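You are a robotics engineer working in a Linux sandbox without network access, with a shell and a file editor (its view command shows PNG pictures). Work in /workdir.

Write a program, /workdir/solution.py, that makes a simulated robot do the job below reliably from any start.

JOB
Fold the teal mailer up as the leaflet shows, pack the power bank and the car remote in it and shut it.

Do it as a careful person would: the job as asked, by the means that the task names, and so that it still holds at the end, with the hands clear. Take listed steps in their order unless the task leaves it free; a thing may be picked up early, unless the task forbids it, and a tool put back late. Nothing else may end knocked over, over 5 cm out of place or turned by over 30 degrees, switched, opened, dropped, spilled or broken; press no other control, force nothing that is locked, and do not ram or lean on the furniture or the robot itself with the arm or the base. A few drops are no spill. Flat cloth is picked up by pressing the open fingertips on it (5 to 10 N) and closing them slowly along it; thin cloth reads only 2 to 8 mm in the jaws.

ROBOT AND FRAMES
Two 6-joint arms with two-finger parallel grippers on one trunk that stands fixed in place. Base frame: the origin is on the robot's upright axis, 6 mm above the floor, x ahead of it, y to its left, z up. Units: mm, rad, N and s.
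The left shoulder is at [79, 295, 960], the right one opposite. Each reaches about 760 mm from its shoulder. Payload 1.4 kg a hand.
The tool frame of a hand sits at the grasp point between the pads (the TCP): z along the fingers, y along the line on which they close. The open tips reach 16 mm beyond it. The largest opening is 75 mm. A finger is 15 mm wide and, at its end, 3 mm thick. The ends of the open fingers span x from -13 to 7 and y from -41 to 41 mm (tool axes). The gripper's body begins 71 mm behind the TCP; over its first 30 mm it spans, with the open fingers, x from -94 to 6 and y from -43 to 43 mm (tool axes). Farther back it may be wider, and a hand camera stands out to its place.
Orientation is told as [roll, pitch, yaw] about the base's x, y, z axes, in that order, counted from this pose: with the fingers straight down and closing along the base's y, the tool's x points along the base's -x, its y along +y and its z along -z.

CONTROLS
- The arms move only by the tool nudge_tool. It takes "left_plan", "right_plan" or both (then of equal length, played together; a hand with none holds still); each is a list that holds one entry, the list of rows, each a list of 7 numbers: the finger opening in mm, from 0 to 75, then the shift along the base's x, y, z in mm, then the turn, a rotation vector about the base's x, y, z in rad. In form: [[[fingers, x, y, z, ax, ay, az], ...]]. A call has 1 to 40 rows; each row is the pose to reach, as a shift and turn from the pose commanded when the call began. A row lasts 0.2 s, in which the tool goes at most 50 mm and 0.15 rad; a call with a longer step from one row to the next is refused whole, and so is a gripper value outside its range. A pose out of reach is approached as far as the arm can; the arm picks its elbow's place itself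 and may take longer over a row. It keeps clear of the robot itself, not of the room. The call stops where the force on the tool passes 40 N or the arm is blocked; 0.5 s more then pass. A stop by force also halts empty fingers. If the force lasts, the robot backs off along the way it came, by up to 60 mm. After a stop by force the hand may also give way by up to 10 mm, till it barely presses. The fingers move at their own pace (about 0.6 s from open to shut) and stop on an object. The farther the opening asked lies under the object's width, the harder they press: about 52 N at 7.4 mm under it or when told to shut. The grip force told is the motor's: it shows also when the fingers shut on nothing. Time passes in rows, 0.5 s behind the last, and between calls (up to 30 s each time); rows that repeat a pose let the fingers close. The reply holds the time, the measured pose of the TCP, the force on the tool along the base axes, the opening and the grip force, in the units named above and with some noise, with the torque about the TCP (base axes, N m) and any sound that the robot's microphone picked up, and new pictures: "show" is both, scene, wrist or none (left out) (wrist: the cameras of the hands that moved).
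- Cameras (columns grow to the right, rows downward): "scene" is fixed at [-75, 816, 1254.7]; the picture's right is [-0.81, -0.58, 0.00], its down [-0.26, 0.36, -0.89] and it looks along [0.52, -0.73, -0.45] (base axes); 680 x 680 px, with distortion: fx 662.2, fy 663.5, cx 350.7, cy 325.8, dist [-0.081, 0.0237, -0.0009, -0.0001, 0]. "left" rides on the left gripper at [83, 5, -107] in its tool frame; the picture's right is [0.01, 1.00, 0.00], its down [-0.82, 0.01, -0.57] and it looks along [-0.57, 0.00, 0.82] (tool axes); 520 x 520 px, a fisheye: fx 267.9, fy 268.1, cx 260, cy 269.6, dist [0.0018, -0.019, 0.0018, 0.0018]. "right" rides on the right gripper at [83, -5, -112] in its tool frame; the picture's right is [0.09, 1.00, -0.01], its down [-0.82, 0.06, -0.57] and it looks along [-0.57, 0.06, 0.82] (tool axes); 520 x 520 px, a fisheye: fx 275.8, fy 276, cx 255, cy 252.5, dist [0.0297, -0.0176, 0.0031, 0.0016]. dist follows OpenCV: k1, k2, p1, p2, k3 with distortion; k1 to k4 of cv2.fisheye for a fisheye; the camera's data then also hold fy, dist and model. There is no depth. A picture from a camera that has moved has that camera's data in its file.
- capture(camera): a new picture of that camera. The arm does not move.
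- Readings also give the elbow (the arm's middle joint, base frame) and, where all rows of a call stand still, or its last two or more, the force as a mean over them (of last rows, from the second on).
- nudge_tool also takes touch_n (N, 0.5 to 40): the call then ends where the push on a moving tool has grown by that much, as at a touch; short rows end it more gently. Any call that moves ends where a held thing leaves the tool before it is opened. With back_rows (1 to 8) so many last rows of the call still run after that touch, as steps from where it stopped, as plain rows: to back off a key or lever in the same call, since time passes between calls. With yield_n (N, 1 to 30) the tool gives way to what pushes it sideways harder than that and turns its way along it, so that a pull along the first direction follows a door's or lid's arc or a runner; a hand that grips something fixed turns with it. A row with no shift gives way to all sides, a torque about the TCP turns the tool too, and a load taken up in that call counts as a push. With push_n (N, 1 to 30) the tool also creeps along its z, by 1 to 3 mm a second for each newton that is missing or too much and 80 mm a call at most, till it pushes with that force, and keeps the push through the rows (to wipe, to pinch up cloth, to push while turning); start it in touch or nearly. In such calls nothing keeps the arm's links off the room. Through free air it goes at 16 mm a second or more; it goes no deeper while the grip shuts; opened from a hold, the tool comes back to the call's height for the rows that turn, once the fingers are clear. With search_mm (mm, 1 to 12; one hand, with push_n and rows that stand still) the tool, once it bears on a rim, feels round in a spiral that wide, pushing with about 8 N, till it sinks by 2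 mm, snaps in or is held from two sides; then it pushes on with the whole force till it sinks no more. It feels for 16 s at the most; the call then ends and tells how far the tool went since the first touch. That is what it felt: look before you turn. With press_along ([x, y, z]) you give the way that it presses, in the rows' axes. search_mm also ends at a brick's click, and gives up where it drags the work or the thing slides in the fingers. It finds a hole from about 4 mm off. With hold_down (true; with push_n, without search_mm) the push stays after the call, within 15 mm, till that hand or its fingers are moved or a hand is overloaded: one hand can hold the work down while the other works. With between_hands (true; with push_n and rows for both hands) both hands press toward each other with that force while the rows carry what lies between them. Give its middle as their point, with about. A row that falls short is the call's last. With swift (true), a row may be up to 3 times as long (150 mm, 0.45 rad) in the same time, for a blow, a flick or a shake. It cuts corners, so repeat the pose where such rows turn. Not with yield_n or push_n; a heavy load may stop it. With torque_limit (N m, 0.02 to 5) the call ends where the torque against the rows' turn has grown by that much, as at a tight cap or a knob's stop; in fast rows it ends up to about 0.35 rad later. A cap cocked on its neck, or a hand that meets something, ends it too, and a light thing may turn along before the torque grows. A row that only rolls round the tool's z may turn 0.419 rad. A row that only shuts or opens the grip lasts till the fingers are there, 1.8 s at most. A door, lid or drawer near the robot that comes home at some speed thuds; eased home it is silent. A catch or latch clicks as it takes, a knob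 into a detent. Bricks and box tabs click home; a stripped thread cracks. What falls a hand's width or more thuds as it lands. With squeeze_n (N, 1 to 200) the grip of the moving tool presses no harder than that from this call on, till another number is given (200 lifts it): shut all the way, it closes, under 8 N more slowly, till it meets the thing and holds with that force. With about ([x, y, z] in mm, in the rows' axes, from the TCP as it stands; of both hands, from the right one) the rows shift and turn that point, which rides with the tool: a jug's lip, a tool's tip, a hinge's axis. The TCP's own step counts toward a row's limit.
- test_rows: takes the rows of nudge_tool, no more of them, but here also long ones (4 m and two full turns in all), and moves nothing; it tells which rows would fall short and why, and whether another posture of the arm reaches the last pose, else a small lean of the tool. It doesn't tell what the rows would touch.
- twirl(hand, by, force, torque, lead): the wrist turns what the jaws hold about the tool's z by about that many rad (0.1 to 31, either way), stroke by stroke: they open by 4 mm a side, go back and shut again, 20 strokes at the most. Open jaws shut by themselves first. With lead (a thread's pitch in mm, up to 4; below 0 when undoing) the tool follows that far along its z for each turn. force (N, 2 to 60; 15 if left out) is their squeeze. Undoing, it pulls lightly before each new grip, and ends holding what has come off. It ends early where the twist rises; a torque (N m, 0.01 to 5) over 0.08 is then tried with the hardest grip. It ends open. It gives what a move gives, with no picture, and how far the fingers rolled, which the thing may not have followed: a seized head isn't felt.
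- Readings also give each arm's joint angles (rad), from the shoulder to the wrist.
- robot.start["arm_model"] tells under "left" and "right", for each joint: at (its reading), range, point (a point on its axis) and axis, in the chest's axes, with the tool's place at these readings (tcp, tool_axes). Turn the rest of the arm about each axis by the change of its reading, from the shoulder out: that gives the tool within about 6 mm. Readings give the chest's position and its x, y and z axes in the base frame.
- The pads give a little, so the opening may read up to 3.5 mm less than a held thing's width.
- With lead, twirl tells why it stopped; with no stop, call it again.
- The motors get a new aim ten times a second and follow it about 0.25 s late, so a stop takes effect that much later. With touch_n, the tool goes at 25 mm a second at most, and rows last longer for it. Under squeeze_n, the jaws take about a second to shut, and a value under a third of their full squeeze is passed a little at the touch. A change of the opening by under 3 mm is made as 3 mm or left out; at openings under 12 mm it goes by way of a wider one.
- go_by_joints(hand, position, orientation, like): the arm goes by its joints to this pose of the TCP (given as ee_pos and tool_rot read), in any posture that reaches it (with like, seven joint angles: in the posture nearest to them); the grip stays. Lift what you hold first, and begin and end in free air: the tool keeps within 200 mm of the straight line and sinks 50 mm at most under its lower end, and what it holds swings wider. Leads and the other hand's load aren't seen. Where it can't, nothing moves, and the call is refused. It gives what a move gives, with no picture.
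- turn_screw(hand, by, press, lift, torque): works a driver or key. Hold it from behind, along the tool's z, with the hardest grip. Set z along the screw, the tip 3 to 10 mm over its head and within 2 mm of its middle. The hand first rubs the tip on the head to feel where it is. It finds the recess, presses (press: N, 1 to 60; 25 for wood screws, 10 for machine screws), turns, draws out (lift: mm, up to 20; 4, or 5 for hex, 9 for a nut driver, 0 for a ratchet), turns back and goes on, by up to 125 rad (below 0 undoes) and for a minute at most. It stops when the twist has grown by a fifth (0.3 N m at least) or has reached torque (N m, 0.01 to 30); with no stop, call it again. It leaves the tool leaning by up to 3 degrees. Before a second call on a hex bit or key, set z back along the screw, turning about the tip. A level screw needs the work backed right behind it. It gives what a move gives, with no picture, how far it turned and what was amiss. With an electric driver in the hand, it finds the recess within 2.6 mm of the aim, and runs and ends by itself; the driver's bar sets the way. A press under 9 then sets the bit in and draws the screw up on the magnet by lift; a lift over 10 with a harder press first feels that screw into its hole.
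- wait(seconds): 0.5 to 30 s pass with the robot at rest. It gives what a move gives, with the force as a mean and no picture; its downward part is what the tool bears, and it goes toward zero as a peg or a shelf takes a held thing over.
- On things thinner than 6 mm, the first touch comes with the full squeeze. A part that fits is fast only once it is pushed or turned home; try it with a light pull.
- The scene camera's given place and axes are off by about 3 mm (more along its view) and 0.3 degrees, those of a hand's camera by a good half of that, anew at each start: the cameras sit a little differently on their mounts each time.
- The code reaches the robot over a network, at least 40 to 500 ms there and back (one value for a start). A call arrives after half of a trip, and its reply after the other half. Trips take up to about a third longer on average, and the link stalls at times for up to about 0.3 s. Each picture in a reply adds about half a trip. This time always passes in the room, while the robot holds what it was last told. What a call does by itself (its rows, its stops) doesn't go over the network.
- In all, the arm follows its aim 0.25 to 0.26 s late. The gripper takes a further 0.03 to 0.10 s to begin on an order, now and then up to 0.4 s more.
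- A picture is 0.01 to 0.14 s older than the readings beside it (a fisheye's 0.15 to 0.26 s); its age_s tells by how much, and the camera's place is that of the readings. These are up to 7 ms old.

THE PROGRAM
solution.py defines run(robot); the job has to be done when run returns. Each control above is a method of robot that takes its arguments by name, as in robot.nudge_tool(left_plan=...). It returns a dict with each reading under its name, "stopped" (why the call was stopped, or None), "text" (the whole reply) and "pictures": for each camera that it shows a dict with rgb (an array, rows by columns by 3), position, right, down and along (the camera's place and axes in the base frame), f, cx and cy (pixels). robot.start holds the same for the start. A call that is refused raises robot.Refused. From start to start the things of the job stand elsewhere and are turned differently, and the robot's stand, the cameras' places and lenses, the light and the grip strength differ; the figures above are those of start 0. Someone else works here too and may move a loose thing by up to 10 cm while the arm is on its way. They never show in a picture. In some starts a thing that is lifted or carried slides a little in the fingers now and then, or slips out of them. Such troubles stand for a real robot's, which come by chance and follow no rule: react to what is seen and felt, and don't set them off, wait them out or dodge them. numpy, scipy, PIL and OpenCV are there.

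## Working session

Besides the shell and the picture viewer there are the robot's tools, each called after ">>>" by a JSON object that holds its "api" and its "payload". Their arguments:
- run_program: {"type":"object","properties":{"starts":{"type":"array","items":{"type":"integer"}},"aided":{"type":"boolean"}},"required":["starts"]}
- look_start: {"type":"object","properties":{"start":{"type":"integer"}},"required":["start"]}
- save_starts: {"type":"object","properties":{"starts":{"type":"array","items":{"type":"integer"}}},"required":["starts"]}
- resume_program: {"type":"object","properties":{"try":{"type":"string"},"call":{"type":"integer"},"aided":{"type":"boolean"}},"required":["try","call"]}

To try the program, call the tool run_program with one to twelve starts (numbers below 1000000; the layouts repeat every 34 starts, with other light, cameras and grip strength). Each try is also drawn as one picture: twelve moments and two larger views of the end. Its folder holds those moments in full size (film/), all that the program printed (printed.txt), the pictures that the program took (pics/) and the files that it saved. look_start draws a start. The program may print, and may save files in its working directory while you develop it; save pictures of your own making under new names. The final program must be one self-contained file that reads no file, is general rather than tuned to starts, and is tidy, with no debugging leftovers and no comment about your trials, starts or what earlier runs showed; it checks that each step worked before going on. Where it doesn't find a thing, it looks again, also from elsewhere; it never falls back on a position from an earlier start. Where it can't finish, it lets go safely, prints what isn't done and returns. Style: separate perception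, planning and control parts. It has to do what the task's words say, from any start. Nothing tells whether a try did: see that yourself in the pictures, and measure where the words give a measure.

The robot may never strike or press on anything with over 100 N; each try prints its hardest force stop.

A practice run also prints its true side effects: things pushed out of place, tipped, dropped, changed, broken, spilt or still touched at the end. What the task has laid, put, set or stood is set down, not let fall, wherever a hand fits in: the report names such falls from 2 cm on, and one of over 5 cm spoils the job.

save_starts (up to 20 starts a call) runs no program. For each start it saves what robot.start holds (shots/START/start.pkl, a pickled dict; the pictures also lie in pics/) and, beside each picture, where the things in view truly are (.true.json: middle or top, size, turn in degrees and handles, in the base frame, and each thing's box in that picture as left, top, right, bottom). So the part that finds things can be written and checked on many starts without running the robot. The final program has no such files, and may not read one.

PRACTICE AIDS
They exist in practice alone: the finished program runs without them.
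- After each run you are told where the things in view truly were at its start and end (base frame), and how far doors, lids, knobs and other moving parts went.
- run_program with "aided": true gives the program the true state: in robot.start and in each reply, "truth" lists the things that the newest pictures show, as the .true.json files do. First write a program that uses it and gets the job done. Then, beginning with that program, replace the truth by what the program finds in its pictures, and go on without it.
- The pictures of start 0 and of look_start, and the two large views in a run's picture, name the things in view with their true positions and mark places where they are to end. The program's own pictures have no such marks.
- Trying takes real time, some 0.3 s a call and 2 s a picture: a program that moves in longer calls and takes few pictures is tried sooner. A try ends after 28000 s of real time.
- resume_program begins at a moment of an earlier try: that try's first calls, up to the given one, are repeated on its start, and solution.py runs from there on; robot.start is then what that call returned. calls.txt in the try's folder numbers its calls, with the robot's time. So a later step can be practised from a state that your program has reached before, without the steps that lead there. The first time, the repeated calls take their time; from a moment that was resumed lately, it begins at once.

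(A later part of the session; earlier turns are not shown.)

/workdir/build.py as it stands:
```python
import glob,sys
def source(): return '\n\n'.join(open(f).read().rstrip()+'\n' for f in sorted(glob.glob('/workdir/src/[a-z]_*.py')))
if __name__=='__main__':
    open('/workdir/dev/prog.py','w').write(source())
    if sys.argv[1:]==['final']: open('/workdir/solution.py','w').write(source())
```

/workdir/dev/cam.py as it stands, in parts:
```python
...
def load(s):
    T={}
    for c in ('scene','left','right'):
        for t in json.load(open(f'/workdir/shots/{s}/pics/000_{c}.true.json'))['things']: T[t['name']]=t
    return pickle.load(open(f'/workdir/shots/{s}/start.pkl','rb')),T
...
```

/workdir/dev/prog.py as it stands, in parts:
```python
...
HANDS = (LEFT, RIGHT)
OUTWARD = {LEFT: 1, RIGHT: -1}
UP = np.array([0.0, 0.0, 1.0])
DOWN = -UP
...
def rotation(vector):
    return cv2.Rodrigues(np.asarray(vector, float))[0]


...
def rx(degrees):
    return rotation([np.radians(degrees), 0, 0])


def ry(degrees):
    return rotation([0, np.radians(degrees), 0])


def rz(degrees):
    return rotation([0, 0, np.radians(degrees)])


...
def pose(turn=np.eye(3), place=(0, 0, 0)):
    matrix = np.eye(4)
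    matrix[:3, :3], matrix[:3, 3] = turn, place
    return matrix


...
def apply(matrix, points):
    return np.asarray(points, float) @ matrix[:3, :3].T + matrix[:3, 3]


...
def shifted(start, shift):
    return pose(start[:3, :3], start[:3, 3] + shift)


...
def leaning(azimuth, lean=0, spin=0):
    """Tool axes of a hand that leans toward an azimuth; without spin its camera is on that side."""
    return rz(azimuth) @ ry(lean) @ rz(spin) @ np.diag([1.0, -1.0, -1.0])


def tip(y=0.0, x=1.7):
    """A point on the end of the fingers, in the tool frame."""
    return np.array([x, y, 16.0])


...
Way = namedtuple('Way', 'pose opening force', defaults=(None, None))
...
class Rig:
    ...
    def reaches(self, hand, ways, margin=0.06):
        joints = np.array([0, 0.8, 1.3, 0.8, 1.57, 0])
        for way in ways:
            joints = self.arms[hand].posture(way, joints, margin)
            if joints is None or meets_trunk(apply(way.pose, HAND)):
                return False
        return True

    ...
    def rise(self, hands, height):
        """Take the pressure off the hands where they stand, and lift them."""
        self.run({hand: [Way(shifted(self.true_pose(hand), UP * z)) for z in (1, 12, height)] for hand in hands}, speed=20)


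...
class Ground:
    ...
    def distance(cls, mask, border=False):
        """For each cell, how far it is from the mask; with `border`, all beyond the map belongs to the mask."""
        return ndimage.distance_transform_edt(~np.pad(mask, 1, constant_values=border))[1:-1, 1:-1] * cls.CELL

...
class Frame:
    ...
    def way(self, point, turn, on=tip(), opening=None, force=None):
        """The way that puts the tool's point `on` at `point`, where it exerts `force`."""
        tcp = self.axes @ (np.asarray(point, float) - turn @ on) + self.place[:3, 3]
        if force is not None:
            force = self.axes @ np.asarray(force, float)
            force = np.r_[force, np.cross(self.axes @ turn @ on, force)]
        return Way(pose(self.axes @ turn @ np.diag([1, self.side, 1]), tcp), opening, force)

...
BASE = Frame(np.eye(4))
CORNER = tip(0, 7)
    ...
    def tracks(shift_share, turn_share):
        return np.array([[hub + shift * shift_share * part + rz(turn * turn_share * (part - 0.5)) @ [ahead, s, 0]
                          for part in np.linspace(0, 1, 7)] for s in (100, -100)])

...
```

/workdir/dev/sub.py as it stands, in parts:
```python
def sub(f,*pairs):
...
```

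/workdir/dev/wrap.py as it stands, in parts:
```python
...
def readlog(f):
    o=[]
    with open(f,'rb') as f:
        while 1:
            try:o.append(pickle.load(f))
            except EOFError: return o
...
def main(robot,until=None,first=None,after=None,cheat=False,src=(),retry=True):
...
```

View /workdir/pics/drag_halt2.png

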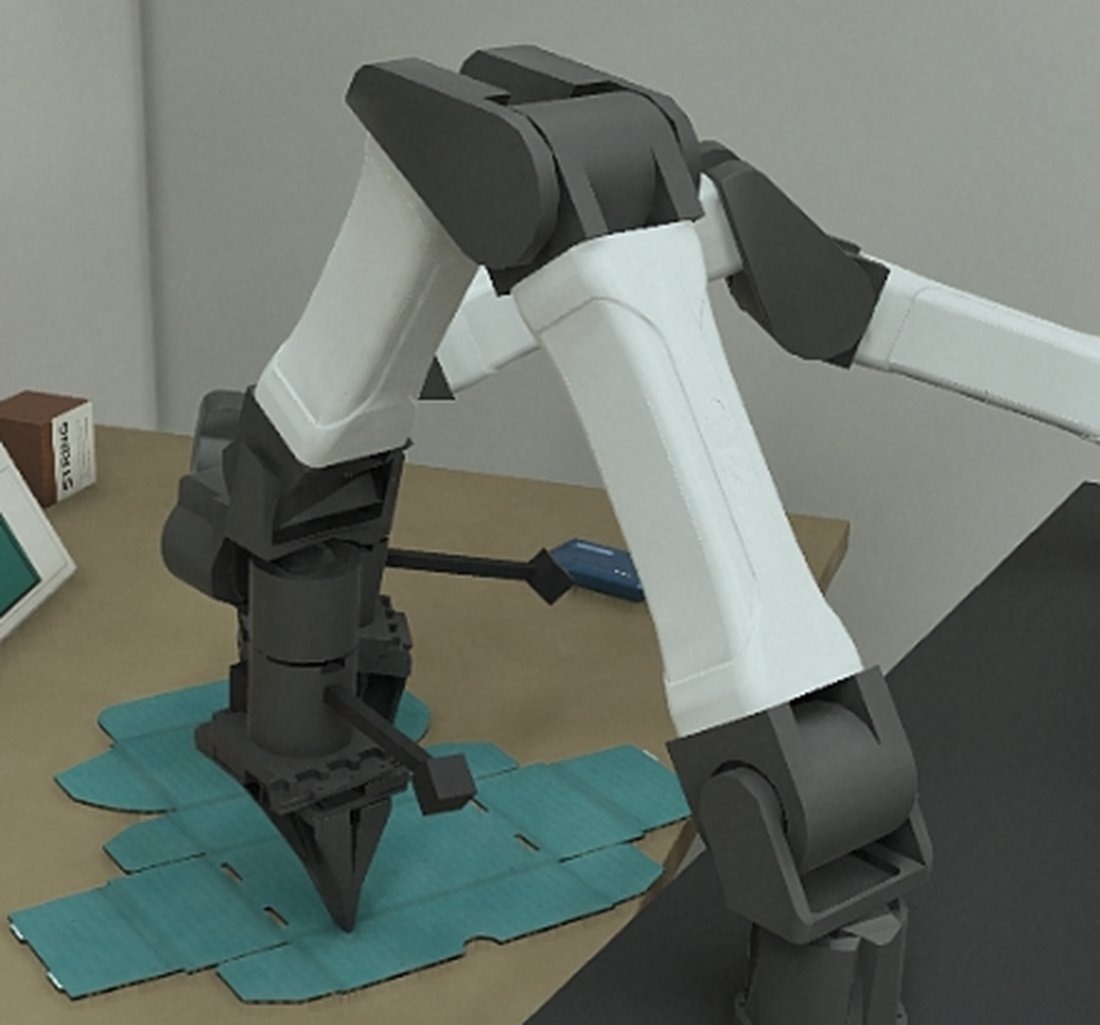

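```bash
cd /workdir && cat dev/mock.py | head -60; ls shots | head -50 | tr '\n' ' '; cat > dev/gap.py <<'E'
import sys; sys.path.insert(0,'/workdir/dev')
from wrap import *
W=np.vstack([np.linspace([-44,0,-60],[-44,0,-270],8),np.linspace([-44,0,-195],[-90,0,-195],3)])
def gap(a,b): return spatial.distance.cdist(apply(a,W),apply(b,W)).min()
def rp(p,r):
    roll,pitch,yaw=np.degrees(r); return pose(rz(yaw)@ry(pitch)@rx(roll)@leaning(180),p)
print('halt',gap(rp([370.3,200.4,762.9],[0.045,-0.014,-0.408]),rp([453,44.7,769.1],[-0.003,-0.234,0.599])))
for d in sorted(glob.glob('/workdir/runs/09[0-3]_start*')):
    if not os.path.exists(d+'/ord.pkl'): continue
    names={}
    for l in open(d+'/log.txt'):
        m=re.match(r'(\d+) (\S+)',l)
        if m: names[int(m[1])]=m[2]
    o=[(round(gap(e[2]['left'],e[2]['right'])),names.get(e[1],'?')) for e in readlog(d+'/ord.pkl')]
    print(d[14:],[g for g,n in o if n.startswith('lay_cross')],sorted(x for x in o if not x[1].startswith('lay_cross'))[:3])
E
python3 dev/gap.py
```

```text
"""python dev/mock.py START x_c side [first last]: kinematic dry run of the job's steps"""
import sys,os; sys.path.insert(0,'/workdir/dev')
import wrap as W
from wrap import *
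from scipy.spatial.transform import Rotation as Rot
def caller():
    f=sys._getframe(2)
    while f.f_code.co_name in ('move','run','look_from','rise','rest','tour','examine','send','rows','command','nudge_tool'): f=f.f_back
    return '%s+%d'%(f.f_code.co_name,f.f_lineno-f.f_code.co_firstlineno)
NOTES={}
def note(kind,v): k=(caller(),kind); NOTES[k]=max(NOTES.get(k,-1e9),v)
def real_hand(op):
    f=gripper_parts(op)[:2]
    return np.vstack([filled(p) for p in f+[corners((-94,6),(-43,43),(-53,-101)),corners((-75,-13),(-31,31),(-101,-165)),corners((68,98),(-15,15),(-95,-125))]])[::3]
class Mock:
    class Refused(Exception): pass
    def __init__(s,n):
        d,s.T=cam.load(n); s.start=dict(d); s.r=dict(s.start); s.g=Rig(s); s.q={h:s.g.joints(h) for h in HANDS}; s.P=dict(s.g.ordered); s.hold=0; s.n=0
    def nudge_tool(s,**k):
        s.r=r=dict(s.r); r['stopped']=None; r['text']='click'*caller().startswith('latch'); A=dict(s.P); hs=[h for h in HANDS if h+'_plan' in k]; s.n+=1
        for i in range(len(k[hs[0]+'_plan'][0])):
            for h in hs:
                row=k[h+'_plan'][0][i]; G=displaced(A[h],np.array(row[1:])); d=difference(G,s.P[h])
                assert np.linalg.norm(d[:3])<=50 and np.linalg.norm(d[3:])<=.15 and 0<=row[0]<=75
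                q=s.g.arms[h].solve(G,s.q[h]); L=s.g.arms[h].limits
                if q is None or (q<L[:,0]).any() or (q>L[:,1]).any(): note(h+' OUT OF REACH',999 if q is None else np.argmax(np.maximum(L[:,0]-q,q-L[:,1]))+1)
                if q is not None: s.q[h]=q
                s.P[h]=G; r[h+'_ee_pos']=G[:3,3].tolist(); r[h+'_tool_rot']=Rot.from_matrix(G[:3,:3]@leaning(180).T).as_euler('xyz').tolist()
                r[h+'_joint angles']=np.insert(s.q[h],2,0).tolist(); r[h+'_opening']=max(row[0],62) if k.get('squeeze_n',200)<15 and row[0]>20 else max(s.hold,row[0])
            r['time']+=.2; C={}
            for h in HANDS:
                _,pts,ax=s.g.arms[h].forward(s.q[h]); c=apply(s.P[h],[-44,0,-166]); out=ax[4]*np.sign(ax[4]@(pts[4]-c))
                C[h]=np.vstack([apply(s.P[h],real_hand(r[h+'_opening']))]+[p+30*np.vstack([np.eye(3),-np.eye(3)]) for p in (c,c+45*out,pts[3])])
                if meets_trunk(C[h]+[5,0,5]): note(h+' trunk',1)
                if C[h][-60:,2].min()<s.z+12: note(h+' wrist low',s.z-C[h][-60:,2].min())
            d,ix=spatial.KDTree(C[LEFT]).query(C[RIGHT]); j=d.argmin(); d=d[j]
            if d<35: note('hands near',-d)
            if d<20 and os.environ.get('V'): print(caller(),round(d),apply(inverse(s.P[LEFT]),C[LEFT][ix[j]]),apply(inverse(s.P[RIGHT]),C[RIGHT][j]),apply(inverse(e.mailer.place),C[RIGHT][j]))
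        r['time']+=.7; return r
_cmd=Arm.command
def command(s,way,joints):
    if os.environ.get('NF'): way=way._replace(force=None)
    if s.posture(way,joints,.02) is None:
        o=_cmd(s,way._replace(force=None),joints); note('leant',np.degrees(np.linalg.norm(difference(o[0],way.pose)[3:])))
    return _cmd(s,way,joints)
_rows=Rig.rows
def rows(s,plans,*a):
    for ws in plans.values():
        for w in ws:
            k=0
            while meets_trunk(apply(w.pose,HAND)+[k,0,0]): k+=3
            if k: note('pushed',k)
    return _rows(s,plans,*a)
Rig.rows=rows
Arm.command=command; Rig.run=W._run
REST=dict(front=84,back=88,lid=0,tuck=16,ear=80,outer=45,top=0,inner=0,wing=100)
def follow(s,views):
    worked,s.worked=s.worked,{}
    a=dict(s.mailer.angles)
    for k,(lo,li,hi) in worked.items(): a[k]=16 if li==10 else li
0 1 10 11 12 13 14 15 16 17 18 19 2 20 21 22 23 24 25 26 27 28 29 3 30 31 32 33 4 5 6 7 8 9 halt 99.74589333688587
090_start220 [] [(176, 'catch_tuck+6'), (176, 'catch_tuck+8'), (178, 'catch_tuck+5')]
091_start358 [159, 154, 150, 146, 156, 152] [(138, 'roll_side+10'), (143, 'roll_side+10'), (143, 'roll_side+10')]
091_start393 [123, 152, 147, 122, 144, 140, 127, 133, 133] [(135, 'roll_side+10'), (135, 'roll_side+10'), (139, 'roll_side+10')]
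091_start428 [155, 156, 153, 155, 155, 151, 151, 148, 149, 151, 155, 151] [(141, 'roll_side+10'), (142, 'roll_side+10'), (146, 'roll_side+10')]
091_start463 [160, 172, 166, 158, 172, 168, 157, 169, 165, 160, 163, 164] [(152, 'roll_side+10'), (153, 'roll_side+10'), (155, 'fold_back+13')]
091_start499 [159, 163, 158, 152, 157, 150] [(142, 'roll_side+10'), (144, 'roll_side+10'), (148, 'roll_side+10')]
091_start534 [140, 137, 132, 143, 144, 141] [(143, 'retreat+9'), (144, 'retreat+9'), (148, 'retreat+9')]
091_start569 [172, 154, 148, 159, 158, 155] [(145, 'roll_side+10'), (148, 'roll_side+10'), (149, 'roll_side+10')]
091_start604 [188, 164, 160, 164, 167, 163, 159, 161, 159] [(152, 'roll_side+10'), (154, 'roll_side+10'), (157, 'roll_side+10')]
091_start639 [150, 144, 140, 144, 143, 136] [(131, 'roll_side+10'), (135, 'roll_side+10'), (136, 'roll_side+10')]
091_start675 [154, 149, 143, 145, 143, 142] [(141, 'roll_side+10'), (144, 'roll_side+10'), (146, 'roll_side+10')]
092_start534 [142, 137, 132, 136, 132, 126, 130, 123, 123, 130, 135, 132, 157, 158, 159, 146, 142, 139, 175, 177, 177, 174, 175, 174, 134, 139, 134] [(105, 'after+7'), (108, 'after+7'), (108, 'after+7')]
093_start1014 [137, 156, 153, 137, 140, 137] [(142, 'roll_side+10'), (144, 'roll_side+10'), (147, 'latch+4')]
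093_start1044 [116, 146, 139, 109, 119, 116, 104, 101, 102] [(136, 'roll_side+10'), (136, 'roll_side+10'), (141, 'roll_side+10')]
093_start745 [123, 135, 132, 118, 115, 116] [(139, 'roll_side+10'), (141, 'roll_side+10'), (144, 'roll_side+10')]
093_start780 [127, 162, 159, 128, 160, 156] [(145, 'roll_side+10'), (147, 'roll_side+10'), (150, 'roll_side+10')]
093_start815 [142, 162, 159, 147, 153, 150] [(140, 'roll_side+10'), (142, 'roll_side+10'), (145, 'roll_side+10')]
093_start821 [126, 141, 138, 128, 144, 140] [(141, 'roll_side+10'), (142, 'roll_side+10'), (146, 'roll_side+10')]
093_start857 [126, 147, 144, 119, 113, 113, 132, 138, 133] [(143, 'roll_side+10'), (145, 'roll_side+10'), (148, 'roll_side+10')]
093_start892 [122, 148, 141, 121, 122, 121] [(138, 'roll_side+10'), (141, 'roll_side+10'), (144, 'roll_side+10')]
093_start933 [132, 134, 134, 139, 141, 143, 131, 127, 128, 146, 150, 147] [(143, 'roll_side+10'), (146, 'roll_side+10'), (148, 'roll_side+10')]
093_start974 [110, 154, 151, 115, 161, 154] [(145, 'roll_side+10'), (145, 'roll_side+10'), (149, 'roll_side+10')]
```

```bash
cd /workdir && cat dev/sub.py && python3 - <<'E'
import sys; sys.path.insert(0,'dev')
from sub import sub
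sub('b','''def meets_trunk(points):''','''def wrist_gap(left, right):
    """The least distance between the middle lines of two hands' stems and wrist motors, given the tools' poses."""
    spine = np.vstack([np.linspace([-44, 0, -60], [-44, 0, -270], 8), np.linspace([-44, 0, -195], [-90, 0, -195], 3)])
    return spatial.distance.cdist(apply(left, spine), apply(right, spine)).min()


def meets_trunk(points):''')
sub('f','''def drag_stroke(rig, table, blank, goal):
    """For each hand, the ways down onto the flat blank and those that drag it some way toward its goal.

    A hand that pushes stands steeper than one that pulls, so that friction doesn't lift its tip.
    """
''','''def drag_ways(rig, hand, track, splay):
    """Ways that press shut fingers along a track, with the hand tilted outward by `splay`.

    A hand that pushes stands steeper than one that pulls, so that friction doesn't lift its tip.
    """
    pulls = np.gradient(track, axis=0)
    pulls *= 7 / (np.linalg.norm(pulls, axis=1, keepdims=True) + 0.5)
    azimuth = rig.azimuth(hand, track[3])
    homeward = rz(azimuth)[:, 0]
    slant, tilt = np.interp(pulls[3] @ homeward, (-2, 4), (3, 11)), rotation(homeward * np.radians(OUTWARD[hand] * splay))
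    leans = [tilt @ leaning(azimuth - OUTWARD[hand] * aside, slant) for aside in (0, 20, 40, 60)]
    lean = next((lean for lean in leans if rig.reaches(hand, [BASE.way(point, lean, CORNER) for point in track])), leans[0])
    return [BASE.way(point, lean, CORNER, force=DOWN * 11 + pull) for point, pull in [(track[0], 0), *zip(track, pulls)]]


def drag_stroke(rig, table, blank, goal):
    """For each hand, the ways that drag the flat blank some way toward its goal with the wrists well apart."""
''','''    down, drag = {}, {}
    for hand, track in zip(HANDS, tracks(*max(((1, 1), (1, 0.5), (1, 0.1), (0.5, 1), (0.1, 1)), key=merit))):
        pulls = np.gradient(track, axis=0)
        pulls *= 7 / (np.linalg.norm(pulls, axis=1, keepdims=True) + 0.5)
        azimuth = rig.azimuth(hand, track[3])
        slant = np.interp(pulls[3] @ rz(azimuth)[:, 0], (-2, 4), (3, 11))
        leans = [leaning(azimuth - OUTWARD[hand] * aside, slant) for aside in (0, 20, 40, 60)]
        lean = next((lean for lean in leans if rig.reaches(hand, [BASE.way(point, lean, CORNER) for point in track])), leans[0])
        down[hand] = [BASE.way(track[0] + UP * z, lean, CORNER, 0) for z in (40, 10)]
        drag[hand] = [BASE.way(point, lean, CORNER, force=DOWN * 11 + pull)
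                      for point, pull in [(track[0], 0), *zip(track, pulls)]]
    return down, drag
''','''    best = tracks(*max(((1, 1), (1, 0.5), (1, 0.1), (0.5, 1), (0.1, 1)), key=merit))
    for splay in range(0, 12, 2):
        drag = {hand: drag_ways(rig, hand, track, splay) for hand, track in zip(HANDS, best)}
        if all(wrist_gap(left.pose, right.pose) > 130 for left, right in zip(*drag.values())):
            break
    return drag
''')
sub('g','''            down, drag = drag_stroke(rig, eyes.table, eyes.mailer.place, self.crosswise)
            rig.run(down)
            rig.run(drag, speed=8)
''','''            drag = drag_stroke(rig, eyes.table, eyes.mailer.place, self.crosswise)
            rig.run({hand: [Way(shifted(ways[0].pose, UP * z), 0) for z in (40, 10)] for hand, ways in drag.items()})
            eyes.touched = True
            with contextlib.suppress(Halted):
                rig.run(drag, speed=8)
''','''            rig.rise(HANDS, 30)
            eyes.touched = True
''','''            rig.rise(HANDS, 30)
''')
E
python3 build.py && cat > solution.py <<'E'
import sys; sys.path.insert(0,'/workdir/dev')
from wrap import main
def run(robot): main(robot,until=2)
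E
python3 - <<'E'
import json,glob
for n in range(34):
    for t in json.load(open(sorted(glob.glob('/workdir/shots/%d/pics/*scene*.true.json'%n))[0])) if isinstance(json.load(open(sorted(glob.glob('/workdir/shots/%d/pics/*scene*.true.json'%n))[0])),list) else []:
        if t['name']=='teal mailer': print(n,t['centre'][:2],t['yaw'],end=' | ')
print([ (s,s%34) for s in (1044,745,857,974,534,933,892,325705)])
E
```

```text
def sub(f,*pairs):
    import glob
    p=glob.glob('/workdir/src/%s_*.py'%f)[0] if len(f)==1 else '/workdir/'+f; s=open(p).read()
    for a,b in zip(pairs[::2],pairs[1::2]):
        if isinstance(a,tuple):
            i=s.index(a[0]); j=s.index(a[1],i) if a[1] else len(s); s=s[:i]+b+s[j:]
        else:
            assert a in s,a; s=s.replace(a,b)
    open(p,'w').write(s)
[(1044, 24), (745, 31), (857, 7), (974, 22), (534, 24), (933, 15), (892, 8), (325705, 19)]
```

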